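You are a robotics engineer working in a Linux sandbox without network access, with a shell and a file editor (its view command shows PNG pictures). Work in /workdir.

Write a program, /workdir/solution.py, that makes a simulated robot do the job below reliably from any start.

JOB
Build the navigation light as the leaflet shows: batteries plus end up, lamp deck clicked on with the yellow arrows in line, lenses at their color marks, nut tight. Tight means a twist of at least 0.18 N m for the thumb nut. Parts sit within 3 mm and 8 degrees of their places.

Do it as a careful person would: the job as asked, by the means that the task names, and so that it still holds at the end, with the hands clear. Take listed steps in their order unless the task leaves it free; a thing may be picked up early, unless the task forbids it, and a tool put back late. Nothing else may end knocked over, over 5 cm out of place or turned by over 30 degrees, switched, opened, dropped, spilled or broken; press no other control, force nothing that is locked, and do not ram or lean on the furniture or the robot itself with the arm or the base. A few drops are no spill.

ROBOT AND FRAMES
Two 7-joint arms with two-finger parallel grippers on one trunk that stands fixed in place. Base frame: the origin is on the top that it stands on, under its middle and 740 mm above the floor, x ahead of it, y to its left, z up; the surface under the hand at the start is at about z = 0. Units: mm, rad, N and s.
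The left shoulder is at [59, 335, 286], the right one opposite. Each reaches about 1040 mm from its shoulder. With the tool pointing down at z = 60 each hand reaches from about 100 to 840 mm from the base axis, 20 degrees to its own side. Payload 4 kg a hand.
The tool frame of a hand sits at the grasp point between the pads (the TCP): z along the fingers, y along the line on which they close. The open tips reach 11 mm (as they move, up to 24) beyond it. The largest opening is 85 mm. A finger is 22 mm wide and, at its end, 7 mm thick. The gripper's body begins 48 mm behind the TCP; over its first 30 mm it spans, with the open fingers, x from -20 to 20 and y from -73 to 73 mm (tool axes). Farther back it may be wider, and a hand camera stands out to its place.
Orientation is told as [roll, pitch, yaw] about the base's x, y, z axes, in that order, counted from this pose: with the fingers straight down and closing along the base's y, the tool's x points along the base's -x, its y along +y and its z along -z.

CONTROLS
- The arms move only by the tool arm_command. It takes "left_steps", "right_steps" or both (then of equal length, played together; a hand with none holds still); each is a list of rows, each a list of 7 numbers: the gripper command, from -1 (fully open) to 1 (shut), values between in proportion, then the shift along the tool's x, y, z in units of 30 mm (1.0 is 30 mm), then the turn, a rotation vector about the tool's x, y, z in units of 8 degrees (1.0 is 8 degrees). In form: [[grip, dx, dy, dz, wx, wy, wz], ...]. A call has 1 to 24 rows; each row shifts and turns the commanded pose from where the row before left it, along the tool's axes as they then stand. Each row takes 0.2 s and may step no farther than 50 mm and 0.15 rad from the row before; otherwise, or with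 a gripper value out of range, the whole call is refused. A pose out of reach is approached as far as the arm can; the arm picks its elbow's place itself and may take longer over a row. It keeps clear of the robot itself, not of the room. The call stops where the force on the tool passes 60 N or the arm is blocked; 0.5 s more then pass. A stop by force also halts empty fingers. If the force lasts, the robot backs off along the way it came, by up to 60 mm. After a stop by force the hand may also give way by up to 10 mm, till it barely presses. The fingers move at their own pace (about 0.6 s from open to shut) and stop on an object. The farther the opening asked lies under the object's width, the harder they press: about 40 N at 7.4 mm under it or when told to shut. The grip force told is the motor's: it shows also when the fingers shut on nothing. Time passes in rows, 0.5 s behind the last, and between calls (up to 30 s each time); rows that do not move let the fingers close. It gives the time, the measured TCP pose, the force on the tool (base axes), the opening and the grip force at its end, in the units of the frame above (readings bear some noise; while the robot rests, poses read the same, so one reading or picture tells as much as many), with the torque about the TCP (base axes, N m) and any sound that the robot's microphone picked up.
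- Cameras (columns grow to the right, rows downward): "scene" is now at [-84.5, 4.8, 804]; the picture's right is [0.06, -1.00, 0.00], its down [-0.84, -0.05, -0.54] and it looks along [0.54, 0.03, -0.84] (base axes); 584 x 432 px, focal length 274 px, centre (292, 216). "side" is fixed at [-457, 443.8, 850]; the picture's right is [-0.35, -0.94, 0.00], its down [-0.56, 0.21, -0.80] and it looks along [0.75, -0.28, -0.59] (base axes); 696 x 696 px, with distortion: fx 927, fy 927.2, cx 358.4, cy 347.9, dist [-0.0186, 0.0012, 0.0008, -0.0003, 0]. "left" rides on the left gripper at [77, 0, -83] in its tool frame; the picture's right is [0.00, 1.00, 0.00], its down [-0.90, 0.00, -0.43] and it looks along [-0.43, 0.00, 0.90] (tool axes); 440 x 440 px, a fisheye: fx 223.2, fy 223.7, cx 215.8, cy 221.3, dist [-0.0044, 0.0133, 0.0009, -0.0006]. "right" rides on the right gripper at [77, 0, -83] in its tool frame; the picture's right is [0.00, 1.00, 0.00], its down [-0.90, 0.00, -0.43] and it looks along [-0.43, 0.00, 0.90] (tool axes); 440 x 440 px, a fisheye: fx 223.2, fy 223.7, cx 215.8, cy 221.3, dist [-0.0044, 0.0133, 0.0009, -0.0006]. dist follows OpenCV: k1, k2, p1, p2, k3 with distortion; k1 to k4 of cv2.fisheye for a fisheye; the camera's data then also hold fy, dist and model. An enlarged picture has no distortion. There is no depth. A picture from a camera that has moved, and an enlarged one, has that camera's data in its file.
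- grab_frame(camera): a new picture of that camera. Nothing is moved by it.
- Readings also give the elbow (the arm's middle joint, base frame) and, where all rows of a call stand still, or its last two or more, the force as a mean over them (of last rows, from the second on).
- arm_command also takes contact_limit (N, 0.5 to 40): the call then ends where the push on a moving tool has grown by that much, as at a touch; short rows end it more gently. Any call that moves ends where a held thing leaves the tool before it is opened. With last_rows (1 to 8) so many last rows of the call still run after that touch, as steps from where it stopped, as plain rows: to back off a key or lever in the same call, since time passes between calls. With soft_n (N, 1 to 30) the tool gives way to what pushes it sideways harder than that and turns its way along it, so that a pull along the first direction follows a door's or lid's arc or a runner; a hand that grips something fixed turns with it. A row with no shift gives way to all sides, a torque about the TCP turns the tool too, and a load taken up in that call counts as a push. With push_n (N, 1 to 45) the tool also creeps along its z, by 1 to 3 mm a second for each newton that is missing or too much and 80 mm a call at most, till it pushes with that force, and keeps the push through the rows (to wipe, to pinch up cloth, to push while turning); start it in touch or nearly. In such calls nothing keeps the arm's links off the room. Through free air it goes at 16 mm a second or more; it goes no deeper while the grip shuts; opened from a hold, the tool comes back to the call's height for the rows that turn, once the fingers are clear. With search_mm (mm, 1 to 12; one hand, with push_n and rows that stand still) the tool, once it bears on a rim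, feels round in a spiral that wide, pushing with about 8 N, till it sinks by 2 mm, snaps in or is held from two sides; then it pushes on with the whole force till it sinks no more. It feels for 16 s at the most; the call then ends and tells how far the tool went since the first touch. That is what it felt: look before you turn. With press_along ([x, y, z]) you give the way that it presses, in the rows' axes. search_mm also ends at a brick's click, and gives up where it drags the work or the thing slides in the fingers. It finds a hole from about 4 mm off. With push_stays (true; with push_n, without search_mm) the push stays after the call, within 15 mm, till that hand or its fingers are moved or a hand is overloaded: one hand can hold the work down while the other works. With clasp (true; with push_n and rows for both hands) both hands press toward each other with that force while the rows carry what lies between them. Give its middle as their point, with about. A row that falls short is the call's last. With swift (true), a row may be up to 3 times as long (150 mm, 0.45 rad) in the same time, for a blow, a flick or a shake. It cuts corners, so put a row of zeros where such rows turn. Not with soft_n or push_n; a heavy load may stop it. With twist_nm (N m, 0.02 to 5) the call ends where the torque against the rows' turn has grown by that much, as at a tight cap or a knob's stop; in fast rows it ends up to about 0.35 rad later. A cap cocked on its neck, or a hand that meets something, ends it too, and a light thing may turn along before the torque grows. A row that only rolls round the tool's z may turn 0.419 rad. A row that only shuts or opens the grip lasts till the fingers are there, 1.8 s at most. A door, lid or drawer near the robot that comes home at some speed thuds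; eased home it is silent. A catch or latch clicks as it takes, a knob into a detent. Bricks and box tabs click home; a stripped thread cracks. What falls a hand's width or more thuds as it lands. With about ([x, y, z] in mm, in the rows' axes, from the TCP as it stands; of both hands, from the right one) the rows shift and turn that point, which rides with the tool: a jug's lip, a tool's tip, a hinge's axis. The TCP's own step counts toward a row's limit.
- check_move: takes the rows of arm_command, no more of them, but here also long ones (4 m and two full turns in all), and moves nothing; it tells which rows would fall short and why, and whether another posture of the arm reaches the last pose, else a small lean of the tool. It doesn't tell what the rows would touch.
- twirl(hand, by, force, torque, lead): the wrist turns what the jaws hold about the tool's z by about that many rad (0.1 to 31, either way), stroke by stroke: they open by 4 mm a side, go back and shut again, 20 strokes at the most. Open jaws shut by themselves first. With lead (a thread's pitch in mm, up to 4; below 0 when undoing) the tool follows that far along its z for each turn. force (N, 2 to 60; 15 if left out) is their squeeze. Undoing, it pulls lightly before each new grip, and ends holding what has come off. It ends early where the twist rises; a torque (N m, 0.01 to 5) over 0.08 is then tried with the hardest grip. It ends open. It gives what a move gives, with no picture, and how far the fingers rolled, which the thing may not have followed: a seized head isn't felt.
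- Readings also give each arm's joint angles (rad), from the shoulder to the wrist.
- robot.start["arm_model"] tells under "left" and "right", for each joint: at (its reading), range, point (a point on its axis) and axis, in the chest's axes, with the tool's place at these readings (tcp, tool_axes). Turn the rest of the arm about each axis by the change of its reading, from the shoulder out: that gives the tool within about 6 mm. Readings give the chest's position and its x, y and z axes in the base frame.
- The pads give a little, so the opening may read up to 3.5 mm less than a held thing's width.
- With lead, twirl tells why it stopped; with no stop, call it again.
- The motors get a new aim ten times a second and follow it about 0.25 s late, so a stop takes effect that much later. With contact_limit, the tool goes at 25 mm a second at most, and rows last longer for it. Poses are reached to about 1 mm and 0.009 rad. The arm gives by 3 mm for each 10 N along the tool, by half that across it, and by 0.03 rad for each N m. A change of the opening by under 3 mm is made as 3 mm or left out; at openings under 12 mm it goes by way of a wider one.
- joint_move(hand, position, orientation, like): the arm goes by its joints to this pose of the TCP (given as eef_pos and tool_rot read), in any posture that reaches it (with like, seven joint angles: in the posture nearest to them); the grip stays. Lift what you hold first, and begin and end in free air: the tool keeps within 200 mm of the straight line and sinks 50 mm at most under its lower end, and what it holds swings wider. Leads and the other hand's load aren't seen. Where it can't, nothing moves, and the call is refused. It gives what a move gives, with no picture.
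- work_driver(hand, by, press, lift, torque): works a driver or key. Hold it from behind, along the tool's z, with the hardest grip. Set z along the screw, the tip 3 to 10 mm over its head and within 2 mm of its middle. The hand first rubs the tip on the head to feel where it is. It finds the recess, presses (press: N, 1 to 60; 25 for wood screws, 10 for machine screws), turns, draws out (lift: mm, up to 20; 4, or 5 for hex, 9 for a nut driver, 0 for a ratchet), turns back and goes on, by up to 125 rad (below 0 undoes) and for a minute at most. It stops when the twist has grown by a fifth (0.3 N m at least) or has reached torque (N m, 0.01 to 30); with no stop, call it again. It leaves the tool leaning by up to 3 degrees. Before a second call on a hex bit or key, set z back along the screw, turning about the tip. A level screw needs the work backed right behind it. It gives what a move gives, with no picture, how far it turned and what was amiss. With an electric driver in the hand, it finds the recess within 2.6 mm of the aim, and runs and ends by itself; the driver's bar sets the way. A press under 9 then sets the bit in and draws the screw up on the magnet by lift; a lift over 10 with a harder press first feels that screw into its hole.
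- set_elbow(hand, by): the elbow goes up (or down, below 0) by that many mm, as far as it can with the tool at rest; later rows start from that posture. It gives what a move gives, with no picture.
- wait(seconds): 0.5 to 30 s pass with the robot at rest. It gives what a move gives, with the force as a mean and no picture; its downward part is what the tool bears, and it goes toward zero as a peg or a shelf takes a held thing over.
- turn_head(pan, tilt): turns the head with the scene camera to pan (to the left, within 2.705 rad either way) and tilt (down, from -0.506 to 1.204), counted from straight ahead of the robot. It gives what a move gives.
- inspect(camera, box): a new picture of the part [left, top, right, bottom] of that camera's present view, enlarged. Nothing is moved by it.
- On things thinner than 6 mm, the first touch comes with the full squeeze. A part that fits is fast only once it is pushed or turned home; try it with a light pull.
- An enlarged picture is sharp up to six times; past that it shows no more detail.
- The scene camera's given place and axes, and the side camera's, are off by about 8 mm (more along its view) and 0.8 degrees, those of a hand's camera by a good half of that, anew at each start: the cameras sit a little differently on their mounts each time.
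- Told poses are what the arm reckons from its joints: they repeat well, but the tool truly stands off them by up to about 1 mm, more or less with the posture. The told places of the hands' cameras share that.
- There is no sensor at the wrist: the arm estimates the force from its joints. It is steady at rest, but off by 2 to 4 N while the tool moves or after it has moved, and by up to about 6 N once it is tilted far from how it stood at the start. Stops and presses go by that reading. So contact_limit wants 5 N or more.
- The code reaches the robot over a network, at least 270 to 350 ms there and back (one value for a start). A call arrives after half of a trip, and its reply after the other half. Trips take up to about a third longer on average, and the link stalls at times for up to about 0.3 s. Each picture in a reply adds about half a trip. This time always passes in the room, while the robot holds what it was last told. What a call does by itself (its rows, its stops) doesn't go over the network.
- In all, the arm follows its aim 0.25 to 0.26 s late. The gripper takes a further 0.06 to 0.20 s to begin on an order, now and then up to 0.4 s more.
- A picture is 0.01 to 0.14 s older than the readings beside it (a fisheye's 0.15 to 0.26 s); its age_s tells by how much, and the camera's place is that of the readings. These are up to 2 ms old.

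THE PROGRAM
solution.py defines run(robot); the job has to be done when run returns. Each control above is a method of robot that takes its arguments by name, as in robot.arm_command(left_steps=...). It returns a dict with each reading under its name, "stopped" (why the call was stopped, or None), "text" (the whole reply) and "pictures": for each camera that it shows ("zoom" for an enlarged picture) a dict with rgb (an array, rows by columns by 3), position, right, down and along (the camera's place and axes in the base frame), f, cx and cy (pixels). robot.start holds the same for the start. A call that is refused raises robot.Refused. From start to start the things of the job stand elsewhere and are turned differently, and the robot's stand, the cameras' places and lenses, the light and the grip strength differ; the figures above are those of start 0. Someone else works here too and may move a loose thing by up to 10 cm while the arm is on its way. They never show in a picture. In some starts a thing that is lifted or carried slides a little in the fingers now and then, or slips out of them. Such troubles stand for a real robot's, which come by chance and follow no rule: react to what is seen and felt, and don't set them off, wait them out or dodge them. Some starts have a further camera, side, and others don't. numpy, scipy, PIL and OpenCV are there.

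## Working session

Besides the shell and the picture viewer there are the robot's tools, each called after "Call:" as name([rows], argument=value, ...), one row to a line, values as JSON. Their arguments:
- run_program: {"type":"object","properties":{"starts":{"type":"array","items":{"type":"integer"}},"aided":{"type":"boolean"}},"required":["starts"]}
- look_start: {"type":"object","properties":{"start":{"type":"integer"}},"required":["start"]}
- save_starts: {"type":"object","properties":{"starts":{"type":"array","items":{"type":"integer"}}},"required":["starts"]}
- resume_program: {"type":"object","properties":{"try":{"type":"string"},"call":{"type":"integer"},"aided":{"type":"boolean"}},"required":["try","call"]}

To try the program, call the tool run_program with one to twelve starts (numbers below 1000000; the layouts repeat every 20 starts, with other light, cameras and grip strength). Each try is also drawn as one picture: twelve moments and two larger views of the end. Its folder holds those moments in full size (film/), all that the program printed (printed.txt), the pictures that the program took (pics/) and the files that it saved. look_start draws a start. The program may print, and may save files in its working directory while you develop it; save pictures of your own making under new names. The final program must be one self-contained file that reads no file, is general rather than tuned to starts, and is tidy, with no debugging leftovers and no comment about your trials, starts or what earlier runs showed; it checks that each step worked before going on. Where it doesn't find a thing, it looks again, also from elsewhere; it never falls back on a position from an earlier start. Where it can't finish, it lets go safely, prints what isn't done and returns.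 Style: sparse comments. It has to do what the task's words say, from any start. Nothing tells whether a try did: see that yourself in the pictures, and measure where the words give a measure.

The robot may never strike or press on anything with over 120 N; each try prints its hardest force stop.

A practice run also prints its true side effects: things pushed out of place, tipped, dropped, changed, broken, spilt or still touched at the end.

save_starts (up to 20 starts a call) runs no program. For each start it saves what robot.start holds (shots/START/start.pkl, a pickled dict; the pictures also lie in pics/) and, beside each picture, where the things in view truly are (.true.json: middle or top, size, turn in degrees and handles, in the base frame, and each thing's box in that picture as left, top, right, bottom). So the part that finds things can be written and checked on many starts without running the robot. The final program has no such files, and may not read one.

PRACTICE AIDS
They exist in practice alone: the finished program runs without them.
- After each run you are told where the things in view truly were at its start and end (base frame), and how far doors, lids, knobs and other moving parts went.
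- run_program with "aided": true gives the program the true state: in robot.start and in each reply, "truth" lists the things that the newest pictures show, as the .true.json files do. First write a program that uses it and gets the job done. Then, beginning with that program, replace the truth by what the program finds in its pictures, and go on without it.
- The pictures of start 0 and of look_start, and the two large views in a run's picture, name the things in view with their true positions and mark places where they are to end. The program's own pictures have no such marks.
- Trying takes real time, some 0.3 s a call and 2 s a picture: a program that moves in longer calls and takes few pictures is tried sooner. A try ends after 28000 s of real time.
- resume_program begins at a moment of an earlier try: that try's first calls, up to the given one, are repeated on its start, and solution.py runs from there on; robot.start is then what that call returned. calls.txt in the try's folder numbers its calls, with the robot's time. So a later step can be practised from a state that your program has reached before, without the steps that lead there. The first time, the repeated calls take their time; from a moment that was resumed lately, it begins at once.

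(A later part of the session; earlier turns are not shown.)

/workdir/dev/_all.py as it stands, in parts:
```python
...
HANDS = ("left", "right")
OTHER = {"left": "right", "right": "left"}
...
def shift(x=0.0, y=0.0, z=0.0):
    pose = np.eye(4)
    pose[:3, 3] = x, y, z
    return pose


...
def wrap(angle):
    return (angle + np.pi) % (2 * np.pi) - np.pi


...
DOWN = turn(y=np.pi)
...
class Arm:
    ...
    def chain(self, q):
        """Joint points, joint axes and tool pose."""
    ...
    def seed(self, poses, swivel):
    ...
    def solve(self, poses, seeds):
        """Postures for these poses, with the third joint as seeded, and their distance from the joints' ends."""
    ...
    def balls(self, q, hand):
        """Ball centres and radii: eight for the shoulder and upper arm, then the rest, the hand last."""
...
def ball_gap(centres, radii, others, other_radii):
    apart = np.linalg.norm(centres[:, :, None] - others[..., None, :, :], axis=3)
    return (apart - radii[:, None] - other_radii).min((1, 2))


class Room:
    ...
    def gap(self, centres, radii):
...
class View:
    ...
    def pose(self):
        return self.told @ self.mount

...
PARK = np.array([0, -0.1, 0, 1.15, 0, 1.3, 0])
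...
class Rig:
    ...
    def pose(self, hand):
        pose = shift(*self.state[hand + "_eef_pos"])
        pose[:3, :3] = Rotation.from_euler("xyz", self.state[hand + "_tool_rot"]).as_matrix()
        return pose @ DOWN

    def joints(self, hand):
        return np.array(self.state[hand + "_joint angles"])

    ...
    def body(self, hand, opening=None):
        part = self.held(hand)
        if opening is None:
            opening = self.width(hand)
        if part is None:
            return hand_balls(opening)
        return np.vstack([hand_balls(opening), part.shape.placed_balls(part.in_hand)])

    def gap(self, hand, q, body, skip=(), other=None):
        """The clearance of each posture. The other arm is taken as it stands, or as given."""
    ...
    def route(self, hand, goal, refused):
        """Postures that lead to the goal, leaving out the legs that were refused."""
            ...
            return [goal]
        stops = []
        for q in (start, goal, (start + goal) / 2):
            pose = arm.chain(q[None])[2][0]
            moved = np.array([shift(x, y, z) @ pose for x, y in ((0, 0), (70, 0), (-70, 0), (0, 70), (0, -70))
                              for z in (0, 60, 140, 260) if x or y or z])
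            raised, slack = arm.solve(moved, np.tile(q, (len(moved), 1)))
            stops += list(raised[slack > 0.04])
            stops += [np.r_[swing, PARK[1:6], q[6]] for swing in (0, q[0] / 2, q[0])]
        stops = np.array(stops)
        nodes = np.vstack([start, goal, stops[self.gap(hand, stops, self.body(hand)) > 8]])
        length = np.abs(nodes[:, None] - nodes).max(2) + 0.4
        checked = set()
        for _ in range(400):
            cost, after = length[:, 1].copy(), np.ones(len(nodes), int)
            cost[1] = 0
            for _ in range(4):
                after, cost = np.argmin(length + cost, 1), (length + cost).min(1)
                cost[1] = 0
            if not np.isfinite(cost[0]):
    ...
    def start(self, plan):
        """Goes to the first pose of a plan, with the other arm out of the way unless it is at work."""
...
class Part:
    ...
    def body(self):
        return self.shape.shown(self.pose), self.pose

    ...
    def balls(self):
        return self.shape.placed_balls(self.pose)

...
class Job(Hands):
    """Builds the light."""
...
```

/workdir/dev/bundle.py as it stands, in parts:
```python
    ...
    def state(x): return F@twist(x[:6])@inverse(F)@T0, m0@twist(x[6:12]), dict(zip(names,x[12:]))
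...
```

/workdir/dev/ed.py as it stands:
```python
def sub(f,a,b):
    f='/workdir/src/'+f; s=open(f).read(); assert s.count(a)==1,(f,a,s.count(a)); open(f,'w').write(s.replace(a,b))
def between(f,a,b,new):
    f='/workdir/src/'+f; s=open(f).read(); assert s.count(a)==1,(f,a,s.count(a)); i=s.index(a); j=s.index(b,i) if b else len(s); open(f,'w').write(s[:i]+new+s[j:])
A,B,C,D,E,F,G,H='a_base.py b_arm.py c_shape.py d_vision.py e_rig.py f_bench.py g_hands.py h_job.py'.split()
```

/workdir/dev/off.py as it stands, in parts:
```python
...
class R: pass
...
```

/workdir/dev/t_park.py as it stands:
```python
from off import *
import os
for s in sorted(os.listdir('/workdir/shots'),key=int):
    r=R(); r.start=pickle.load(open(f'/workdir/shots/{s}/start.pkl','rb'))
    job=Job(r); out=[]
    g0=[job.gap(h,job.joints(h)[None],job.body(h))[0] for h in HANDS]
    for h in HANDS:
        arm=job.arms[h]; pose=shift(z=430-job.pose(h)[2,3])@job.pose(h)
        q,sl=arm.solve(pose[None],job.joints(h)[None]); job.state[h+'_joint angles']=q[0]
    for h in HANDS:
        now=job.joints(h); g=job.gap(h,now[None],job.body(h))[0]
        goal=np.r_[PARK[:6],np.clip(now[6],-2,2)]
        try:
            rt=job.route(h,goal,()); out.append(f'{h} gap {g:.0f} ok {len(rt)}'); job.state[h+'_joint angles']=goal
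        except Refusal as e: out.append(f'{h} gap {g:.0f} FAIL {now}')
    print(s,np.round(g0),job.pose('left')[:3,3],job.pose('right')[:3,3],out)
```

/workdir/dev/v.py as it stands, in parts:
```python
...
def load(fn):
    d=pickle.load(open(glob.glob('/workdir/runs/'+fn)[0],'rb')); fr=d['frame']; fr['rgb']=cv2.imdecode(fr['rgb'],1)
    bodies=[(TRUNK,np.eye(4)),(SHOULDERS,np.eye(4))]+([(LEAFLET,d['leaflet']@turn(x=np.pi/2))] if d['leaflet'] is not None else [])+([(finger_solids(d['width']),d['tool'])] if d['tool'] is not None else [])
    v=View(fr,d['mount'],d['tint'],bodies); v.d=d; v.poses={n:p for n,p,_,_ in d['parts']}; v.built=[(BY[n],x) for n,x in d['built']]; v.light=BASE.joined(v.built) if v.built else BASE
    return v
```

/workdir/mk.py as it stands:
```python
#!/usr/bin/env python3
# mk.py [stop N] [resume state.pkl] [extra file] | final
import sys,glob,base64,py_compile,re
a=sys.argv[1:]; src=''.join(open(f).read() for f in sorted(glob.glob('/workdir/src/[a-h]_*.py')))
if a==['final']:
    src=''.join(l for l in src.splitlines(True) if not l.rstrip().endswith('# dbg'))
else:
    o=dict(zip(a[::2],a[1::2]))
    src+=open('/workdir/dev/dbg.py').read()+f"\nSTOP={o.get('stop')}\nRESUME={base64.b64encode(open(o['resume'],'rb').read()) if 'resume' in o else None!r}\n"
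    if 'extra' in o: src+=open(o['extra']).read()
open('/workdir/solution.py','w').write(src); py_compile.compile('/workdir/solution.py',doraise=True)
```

View /workdir/runs/052_start170/film.png

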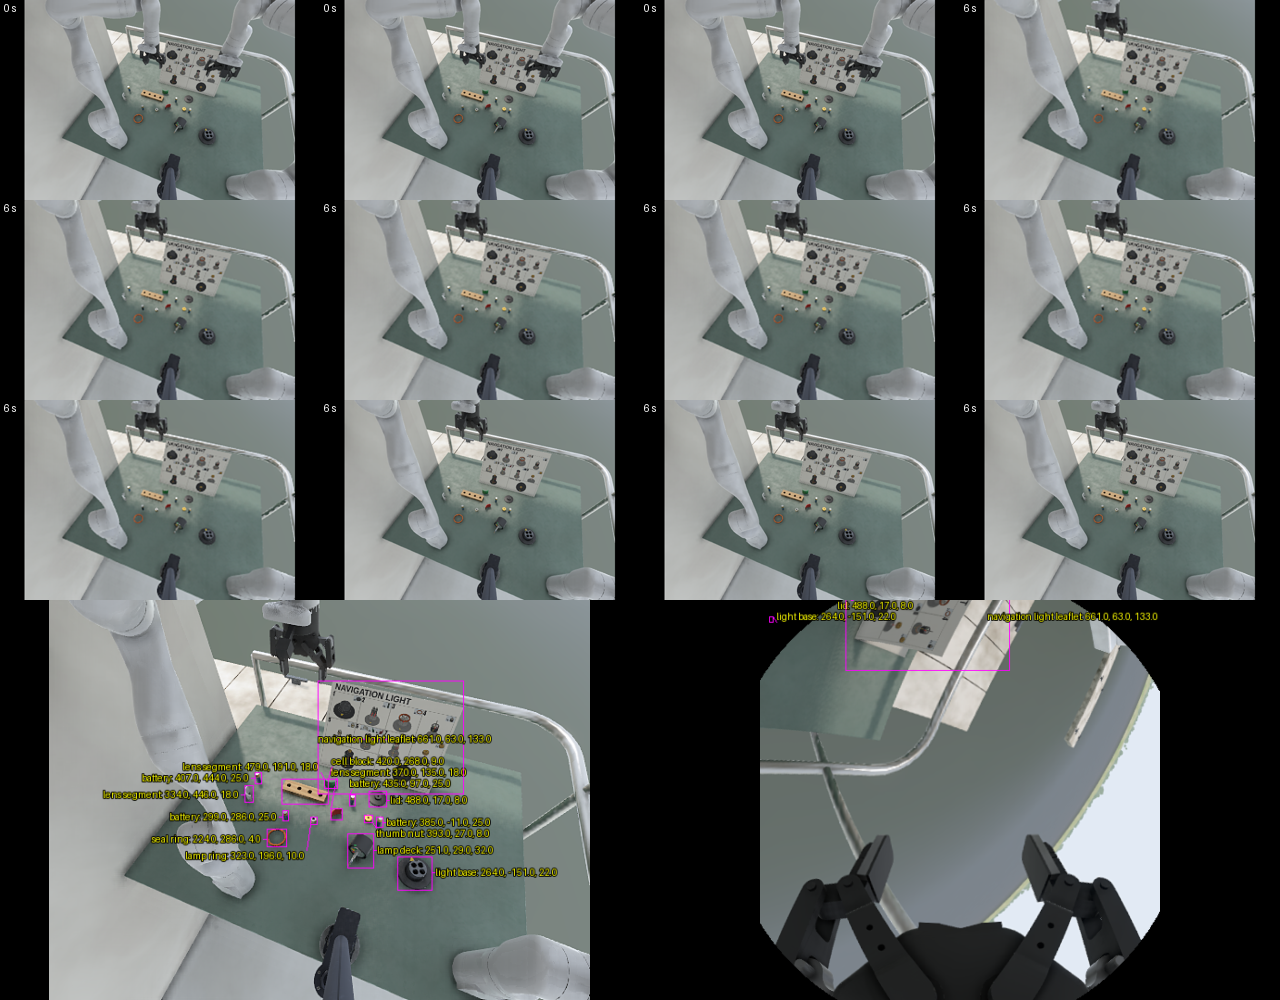

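```bash
cd /workdir/dev; cat > t_park3.py <<'X'
from off import *
import os
from multiprocessing import Pool
def one(seed):
    rng=np.random.default_rng(seed)
    r=R(); r.start=pickle.load(open(f'/workdir/shots/{rng.integers(20)}/start.pkl','rb'))
    job=Job(r)
    yl=rng.uniform(-80,560); yr=yl-rng.uniform(330,600)
    if yr<-580: return None
    for h,y in zip(HANDS,(yl,yr)):
        arm=job.arms[h]; pose=shift(rng.uniform(350,560),y,430)@DOWN
        for _ in range(20):
            sw=rng.uniform(-1.9,1.9)
            q,sl=arm.solve(pose[None],arm.seed(pose[None],sw))
            q=q[0]
            if rng.random()<0.5: q=wrap(q+[np.pi,-2*q[1],np.pi,0,0,0,0])
            if sl[0]>-0.5 and np.all(q>arm.low) and np.all(q<arm.high) and arm.chain(q[None])[0][0,3,2]>520: break
        else: return None
        job.state[h+'_joint angles']=q
    c=[job.arms[h].balls(job.joints(h)[None],job.body(h)) for h in HANDS]
    if ball_gap(c[0][0],c[0][1],c[1][0][0],c[1][1])[0]<10: return None
    out=[]
    for h in HANDS:
        now=job.joints(h); g=job.gap(h,now[None],job.body(h))[0]
        goal=np.r_[PARK[:6],np.clip(now[6],-2,2)]
        try:
            rt=job.route(h,goal,()); out.append(len(rt)); job.state[h+'_joint angles']=goal
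        except Refusal as e:
            out.append(0); print(seed,h,'gap %.0f'%g,now,job.arms[h].chain(now[None])[2][0,:3,3],job.arms[h].chain(now[None])[0][0,3],flush=True)
    return out
if __name__=='__main__':
    with Pool(os.cpu_count()) as p: res=[x for x in p.map(one,range(400)) if x]
    print(len(res),np.bincount(np.ravel(res)))
X
nproc; time OMP_NUM_THREADS=1 python t_park3.py | tail -50
```

```text
2
219 right gap -169 [ 2.15 -0.74  1.33  1.17  0.82  2.02  2.68] [ 471.89 -428.67  429.88] [ 222.44 -559.25  599.35]
268 right gap -52 [ 2.45 -0.45  1.9   1.18  0.43  1.79  2.73] [ 482.06 -303.25  430.01] [ 204.47 -432.44  667.94]
270 right gap 91 [-2.93 -0.61  1.77  1.02  0.64  1.9   1.84] [362.91  19.32 429.96] [ 289.16 -267.37  633.29]
271 right gap 92 [-2.86 -0.49  2.3   0.97  0.37  1.82  2.18] [409.19  -8.5  429.92] [ 240.8  -261.88  660.01]
275 right gap 107 [-2.44 -0.65  2.47  0.63  0.42  1.94  2.03] [365.28 110.59 429.97] [ 241.09 -153.47  622.59]
233 right gap 89 [-2.77 -0.22  2.67  1.24  0.1   1.7   2.32] [344.23 -47.53 430.02] [ 137.47 -280.59  697.08]
234 right gap 27 [ 2.96 -0.66  1.91  0.86  0.67  1.94  2.46] [ 534.08 -174.57  430.03] [ 311.93 -363.46  621.84]
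239 left gap 90 [-2.87 -0.4   2.57  1.01  0.22  1.78  2.38] [429.95  52.94 430.01] [211.64 269.71 674.02]
240 left gap 110 [-2.36 -0.68  3.02  0.49  0.08  1.98  2.3 ] [421.36 -87.31 429.87] [234.05 132.22 614.54]
288 left gap 89 [-2.98 -0.54  2.68  0.78  0.24  1.86  2.65] [530.21 130.08 429.94] [268.44 278.3  648.13]
292 left gap -43 [ 2.6  -0.52  2.21  0.94  0.43  1.84  2.94] [539.59 354.28 429.96] [245.13 422.2  652.78]
244 left gap 26 [ 2.91 -0.46  2.18  1.04  0.39  1.8   2.56] [492.88 182.82 429.97] [241.89 356.78 664.78]
297 left gap 57 [ 3.04 -0.54  1.78  1.12  0.56  1.85  2.09] [416.16  72.81 429.93] [273.1  337.74 648.9 ]
247 left gap 9 [ 2.8  -0.27  2.87  1.16  0.07  1.72 -3.05] [478.8  372.49 430.07] [168.75 350.4  692.15]
301 left gap 102 [-2.68 -0.74  2.83  0.39  0.23  2.03  2.55] [534.23  27.18 429.94] [304.27 188.65 598.44]
249 right gap 91 [-2.75 -0.31  2.54  1.15  0.17  1.73  2.2 ] [343.9  -11.87 429.97] [ 167.17 -266.81  688.06]
302 left gap -61 [ 2.35 -0.43  1.97  1.17  0.4   1.78  2.88] [483.58 355.36 429.97] [188.4  439.92 671.43]
350 left gap 4 [ 2.84 -0.57  1.88  1.03  0.57  1.87  2.42] [497.06 182.62 430.09] [275.62 384.08 643.4 ]
302 right gap -15 [ 2.77 -0.62  1.75  1.02  0.66  1.91  2.42] [ 506.72 -205.78  429.92] [ 289.14 -405.15  630.81]
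304 left gap -96 [ 2.43 -0.41  2.53  1.02  0.23  1.78 -2.95] [497.01 477.64 429.92] [194.28 424.42 673.5 ]
304 right gap 105 [-2.44 -0.59  2.74  0.68  0.23  1.9   2.18] [391.    79.88 429.95] [ 226.03 -167.35  636.89]
355 left gap -24 [ 2.37 -0.29  2.15  1.25  0.25  1.72  2.98] [459.89 342.8  429.97] [154.62 399.98 690.39]
357 left gap 88 [-2.88 -0.75  2.35  0.47  0.57  2.03  2.52] [553.66  73.35 429.95] [329.46 242.02 597.45]
307 left gap -40 [ 2.66 -0.57  2.12  0.9   0.51  1.88  2.85] [550.61 330.42 429.97] [265.81 420.98 641.9 ]
310 left gap -136 [ 2.28 -0.55  2.21  0.9   0.45  1.86 -3.01] [511.29 517.24 429.85] [212.66 482.46 647.41]
362 right gap 93 [-2.89 -0.66  2.42  0.63  0.45  1.95  2.46] [524.74 -64.25 429.93] [ 301.66 -251.95  621.65]
314 left gap -95 [ 2.3  -0.53  1.74  1.16  0.55  1.84  2.77] [487.29 360.37 429.99] [208.74 476.81 651.6 ]
315 right gap 100 [-2.56 -0.76  2.1   0.52  0.74  2.04  2.06] [419.57  87.3  429.95] [ 292.83 -160.51  593.23]
317 right gap -139 [ 2.89 -0.21 -2.71  1.25 -0.09  1.71 -2.48] [ 400.27 -520.32  430.01] [ 149.92 -334.8   697.31]
366 right gap 103 [-2.66 -0.73  2.68  0.43  0.34  2.02  2.45] [512.08  -1.3  429.96] [ 298.12 -186.01  601.79]
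323 right gap 91 [-2.84 -0.38  2.93  1.    0.08  1.77  2.65] [ 470.3  -115.95  429.95] [ 201.25 -266.42  677.37]
368 right gap 37 [ 2.98 -0.5   2.2   0.98  0.41  1.83  2.53] [ 502.48 -167.75  429.92] [ 257.11 -346.5   657.56]
369 left gap 77 [-2.99 -0.18  2.75  1.28  0.07  1.69  2.61] [394.5  139.37 429.93] [128.31 302.   700.32]
325 left gap 36 [ 2.97 -0.55  1.99  1.    0.52  1.86  2.38] [487.45 139.89 430.04] [273.85 351.75 647.78]
369 right gap -80 [ 2.5  -0.68  1.29  1.3   0.71  1.95  2.17] [ 432.25 -234.74  429.97] [ 272.65 -476.86  617.92]
370 left gap -135 [ 2.21 -0.64  1.64  1.08  0.69  1.92  2.85] [497.13 430.83 430.09] [216.96 519.29 627.6 ]
325 right gap -98 [ 2.31 -0.56  1.59  1.22  0.58  1.86  2.61] [ 471.04 -326.82  429.98] [ 214.49 -482.78  646.19]
329 right gap -37 [ 2.74 -0.76  1.64  0.86  0.87  2.03  2.54] [ 554.77 -268.54  430.01] [ 326.07 -430.14  596.51]
330 right gap 93 [-2.63 -0.33  2.81  1.09  0.11  1.74  2.33] [375.63 -21.16 430.  ] [ 166.82 -249.84  685.08]
378 right gap -45 [ 2.66 -0.61  2.11  0.84  0.55  1.91  2.88] [ 562.04 -343.91  430.01] [ 277.81 -426.32  633.24]
379 left gap -94 [ 2.4  -0.63  1.39  1.28  0.66  1.92  2.34] [448.14 270.19 429.9 ] [247.54 485.87 629.17]
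335 right gap 79 [-2.98 -0.2   2.83  1.25  0.06  1.7   2.68] [ 414.22 -153.8   429.93] [ 138.43 -299.14  698.49]
383 left gap -95 [ 2.39 -0.58  1.96  0.96  0.57  1.88  2.97] [528.36 419.67 429.99] [235.45 475.41 639.82]
384 left gap -132 [ 2.83 -0.52 -2.9   0.78 -0.13  1.86 -2.65] [533.53 513.67 429.93] [264.41 377.19 651.08]
384 right gap 100 [-2.31 -0.39  3.04  0.97  0.04  1.78  2.23] [337.06  49.35 429.92] [ 155.14 -198.83  674.6 ]
343 left gap 97 [-2.64 -0.49  2.41  0.93  0.33  1.82  2.06] [358.69 -49.25 430.05] [222.17 222.51 659.17]
346 right gap 92 [-2.91 -0.64  2.06  0.81  0.59  1.93  2.16] [455.39 -13.38 429.98] [ 296.49 -260.27  626.99]
387 right gap 35 [ 2.98 -0.46  2.68  0.91  0.2   1.81  2.93] [ 542.   -272.14  429.87] [ 244.8  -341.73  664.14]
395 right gap 17 [ 2.93 -0.67  2.    0.78  0.66  1.95  2.59] [ 560.12 -214.46  430.03] [ 315.46 -370.51  618.39]
345 [109 506  66   9]
real	0m27.840s
user	0m49.229s
sys	0m4.342s
```

```bash
cd /workdir/dev; sed -i 's/if sl\[0\]>-0.5 and/if sl[0]>-0.5 and abs(q[0]-q[2])<3 and/' t_park3.py; OMP_NUM_THREADS=1 python t_park3.py | tail -1
python - <<'X'
from ed import *
sub(E,"""            stops += [np.r_[swing, PARK[1:6], q[6]] for swing in (0, q[0] / 2, q[0])]
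""","""            stops += [np.r_[swing, PARK[1:6], q[6]] for swing in (0, q[0] / 2, q[0])]
            # With the upper arm upright, the first and third joints can unwind against each other.
            stops += [np.r_[q[0] - back, 0, q[2] - back, PARK[3:6], q[6]] for back in (0, q[2] / 2)]
""")
X
time OMP_NUM_THREADS=1 python t_park3.py | tail -50
```

```text
343 [ 59 552  65  10]
8 left gap -150 [ 2.58 -0.52  2.91  0.78  0.12  1.85 -2.76] [528.05 531.83 429.97] [245.89 424.49 651.58]
66 left gap -102 [ 2.36 -0.61  1.63  1.12  0.65  1.9   2.67] [497.46 346.6  430.03] [236.7  487.22 634.14]
84 left gap -94 [ 2.66 -0.52  2.82  0.79  0.16  1.85 -2.9 ] [546.5  475.35 429.85] [251.66 409.37 652.54]
87 left gap -19 [ 2.71 -0.23  2.87  1.21  0.06  1.71 -2.97] [460.9  400.18 429.98] [153.02 353.22 696.06]
297 left gap 57 [ 3.04 -0.54  1.78  1.12  0.56  1.85  2.09] [416.16  72.81 429.93] [273.1  337.74 648.9 ]
379 left gap -94 [ 2.4  -0.63  1.39  1.28  0.66  1.92  2.34] [448.14 270.19 429.9 ] [247.54 485.87 629.17]
343 [  6 552 121   7]
real	0m25.473s
user	0m43.671s
sys	0m4.205s
```

```bash
cd /workdir/dev; cat > t_park4.py <<'X'
from t_park3 import *
import t_park3
def why(job,hand,start,end):
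    q = start + np.linspace(0, 1, int(np.abs(end - start).max() / 0.04) + 3)[:, None] * (end - start)
    tcp = job.arms[hand].chain(q)[2][:, :3, 3]
    line = tcp[-1] - tcp[0]
    along = np.clip((tcp - tcp[0]) @ line / max(line @ line, 1), 0, 1)
    dev=np.linalg.norm(tcp - tcp[0] - along[:, None] * line, axis=1).max()
    sink=tcp[[0,-1],2].min()-tcp[:,2].min()
    gap = job.gap(hand, q, job.body(hand))
    away = np.linalg.norm(tcp[:, None] - tcp[[0, -1]], axis=2)
    need=np.minimum(20, (gap[[0, -1]] - 3 + 0.1 * away).min(1))
    print('    dev %.0f sink %.0f gap0 %.0f gap1 %.0f min %.0f margin %.0f'%(dev,sink,gap[0],gap[-1],gap.min(),(gap-need).min()),tcp[-1])
orig=Job.route
def route(self,hand,goal,ref):
    try: return orig(self,hand,goal,ref)
    except Refusal:
        q=self.joints(hand); w=[np.r_[q[0] - back, 0, q[2] - back, PARK[3:6], q[6]] for back in (0, q[2] / 2)]
        print('other',self.joints(OTHER[hand]),self.arms[OTHER[hand]].chain(self.joints(OTHER[hand])[None])[2][0,:3,3])
        for a,b in ((q,w[0]),(w[0],w[1]),(w[1],goal),(w[0],goal)): why(self,hand,a,b)
        raise
Job.route=route
for s in (8,66,84,87,297,379): one(s)
X
python t_park4.py; python t_park.py | grep -E "^(1|170|1012) "
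```

```text
other [ 1.05  0.72  0.35  0.4  -0.25  2.04  2.24] [372.46 135.8  430.  ]
    dev 10 sink 0 gap0 -150 gap1 -67 min -150 margin 3 [529.94 460.43 596.44]
    dev 3 sink 0 gap0 -67 gap1 -82 min -82 margin 3 [534.38 475.45 596.45]
    dev 9 sink 0 gap0 -82 gap1 33 min -82 margin 3 [510.94 328.63 643.32]
    dev 29 sink 7 gap0 -67 gap1 33 min -67 margin 3 [510.94 328.63 643.32]
8 left gap -150 [ 2.58 -0.52  2.91  0.78  0.12  1.85 -2.76] [528.05 531.83 429.97] [245.89 424.49 651.58]
other [-2.37 -0.54 -3.03  0.73 -0.06  1.87  2.45] [430.23  30.69 429.97]
    dev 24 sink 0 gap0 -102 gap1 -45 min -102 margin 3 [419.89 -11.5  596.73]
    dev 1 sink 0 gap0 -45 gap1 -50 min -50 margin 3 [423.43  -2.89 596.72]
    dev 36 sink 0 gap0 -50 gap1 40 min -50 margin -4 [510.86 328.67 643.54]
    dev 46 sink 0 gap0 -45 gap1 40 min -52 margin -8 [510.86 328.67 643.54]
66 left gap -102 [ 2.36 -0.61  1.63  1.12  0.65  1.9   2.67] [497.46 346.6  430.03] [236.7  487.22 634.14]
other [-1.99 -0.46 -2.22  1.   -0.38  1.83  2.75] [402.82 -26.68 430.  ]
    dev 11 sink 0 gap0 -94 gap1 5 min -94 margin 3 [545.89 382.98 596.58]
    dev 3 sink 0 gap0 5 gap1 -9 min -9 margin 3 [551.55 397.1  596.64]
    dev 4 sink 0 gap0 -9 gap1 33 min -9 margin 3 [510.87 328.8  643.44]
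    dev 14 sink 6 gap0 5 gap1 33 min 2 margin -2 [510.87 328.8  643.44]
84 left gap -94 [ 2.66 -0.52  2.82  0.79  0.16  1.85 -2.9 ] [546.5  475.35 429.85] [251.66 409.37 652.54]
other [ 0.75  0.67  0.01  0.49 -0.01  1.98  2.4 ] [463.21  44.92 430.  ]
    dev 15 sink 0 gap0 -19 gap1 5 min -19 margin 3 [545.47 382.61 596.81]
    dev 3 sink 0 gap0 5 gap1 -9 min -9 margin 3 [551.72 396.72 596.82]
    dev 4 sink 0 gap0 -9 gap1 33 min -9 margin 3 [510.92 328.72 643.61]
    dev 15 sink 6 gap0 5 gap1 33 min 3 margin -1 [510.92 328.72 643.61]
87 left gap -19 [ 2.71 -0.23  2.87  1.21  0.06  1.71 -2.97] [460.9  400.18 429.98] [153.02 353.22 696.06]
other [-2.57 -0.56 -1.95  0.95 -0.55  1.91 -2.78] [ 525.65 -295.08  429.89]
    dev 19 sink 0 gap0 57 gap1 -3 min -22 margin -23 [ 196.   -146.85  596.67]
    dev 1 sink 0 gap0 -3 gap1 -3 min -4 margin 2 [ 204.7  -141.6   596.71]
    dev 96 sink 0 gap0 -3 gap1 39 min -42 margin -40 [510.83 328.91 643.52]
    dev 108 sink 0 gap0 -3 gap1 39 min -46 margin -47 [510.83 328.91 643.52]
297 left gap 57 [ 3.04 -0.54  1.78  1.12  0.56  1.85  2.09] [416.16  72.81 429.93] [273.1  337.74 648.9 ]
other [ 1.19  0.2   0.65  1.27 -0.12  1.71  2.57] [356.28 -76.02 430.  ]
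    dev 24 sink 0 gap0 -94 gap1 -20 min -94 margin 3 [310.5  -98.06 596.69]
    dev 1 sink 0 gap0 -20 gap1 -18 min -20 margin 3 [314.18 -91.   596.72]
    dev 64 sink 0 gap0 -18 gap1 39 min -44 margin -31 [510.96 328.72 643.53]
    dev 71 sink 0 gap0 -20 gap1 39 min -48 margin -34 [510.96 328.72 643.53]
379 left gap -94 [ 2.4  -0.63  1.39  1.28  0.66  1.92  2.34] [448.14 270.19 429.9 ] [247.54 485.87 629.17]
1 [27. 48.] [427.2 336.6 312.5] [366.8 -83.7 334.1] ['left gap 45 ok 1', 'right gap 78 ok 1']
170 [-147.   21.] [469.9 272.8 255.9] [452.6 -79.3 307.2] ['left gap -86 ok 4', 'right gap 80 ok 1']
1012 [  11. -142.] [537.4  84.9 296.3] [ 357.  -289.4  336.3] ['left gap 84 ok 1', 'right gap -38 ok 1']
```

```bash
cd /workdir/dev; python - <<'X'
from ed import *
sub(E,"""            stops += [np.r_[q[0] - back, 0, q[2] - back, PARK[3:6], q[6]] for back in (0, q[2] / 2)]
""","""            stops += [np.r_[first, 0, third, PARK[3:6], q[6]] for first, third in q[[[0, 2], [0, 0], [2, 2]]]]
""")
X
python - <<'X'
import numpy as np
q=np.arange(7.);print(q[[[0, 2], [0, 0], [2, 2]]])
X
sed -i 's/range(400)/range(1000)/' t_park3.py; time OMP_NUM_THREADS=1 python t_park3.py | tail -20;  python t_park.py | grep -E "^(1|170|1012) "
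```

```text
[[0. 2.]
 [0. 0.]
 [2. 2.]]
843 [   0 1327  345   14]
1 [27. 48.] [427.2 336.6 312.5] [366.8 -83.7 334.1] ['left gap 45 ok 1', 'right gap 78 ok 1']
170 [-147.   21.] [469.9 272.8 255.9] [452.6 -79.3 307.2] ['left gap -86 ok 2', 'right gap 80 ok 1']
1012 [  11. -142.] [537.4  84.9 296.3] [ 357.  -289.4  336.3] ['left gap 84 ok 1', 'right gap -38 ok 1']
real	0m59.955s
user	1m46.661s
sys	0m10.212s
```

```bash
cd /workdir; ./mk.py final; diff dev/solution_final.py solution.py; grep -c dbg solution.py; awk 'length>130' solution.py | wc -l; python -m py_compile solution.py
```

```text
947a948,949
>             # With the upper arm upright, the first and third joints can unwind against each other.
>             stops += [np.r_[first, 0, third, PARK[3:6], q[6]] for first, third in q[[[0, 2], [0, 0], [2, 2]]]]
0
0
```

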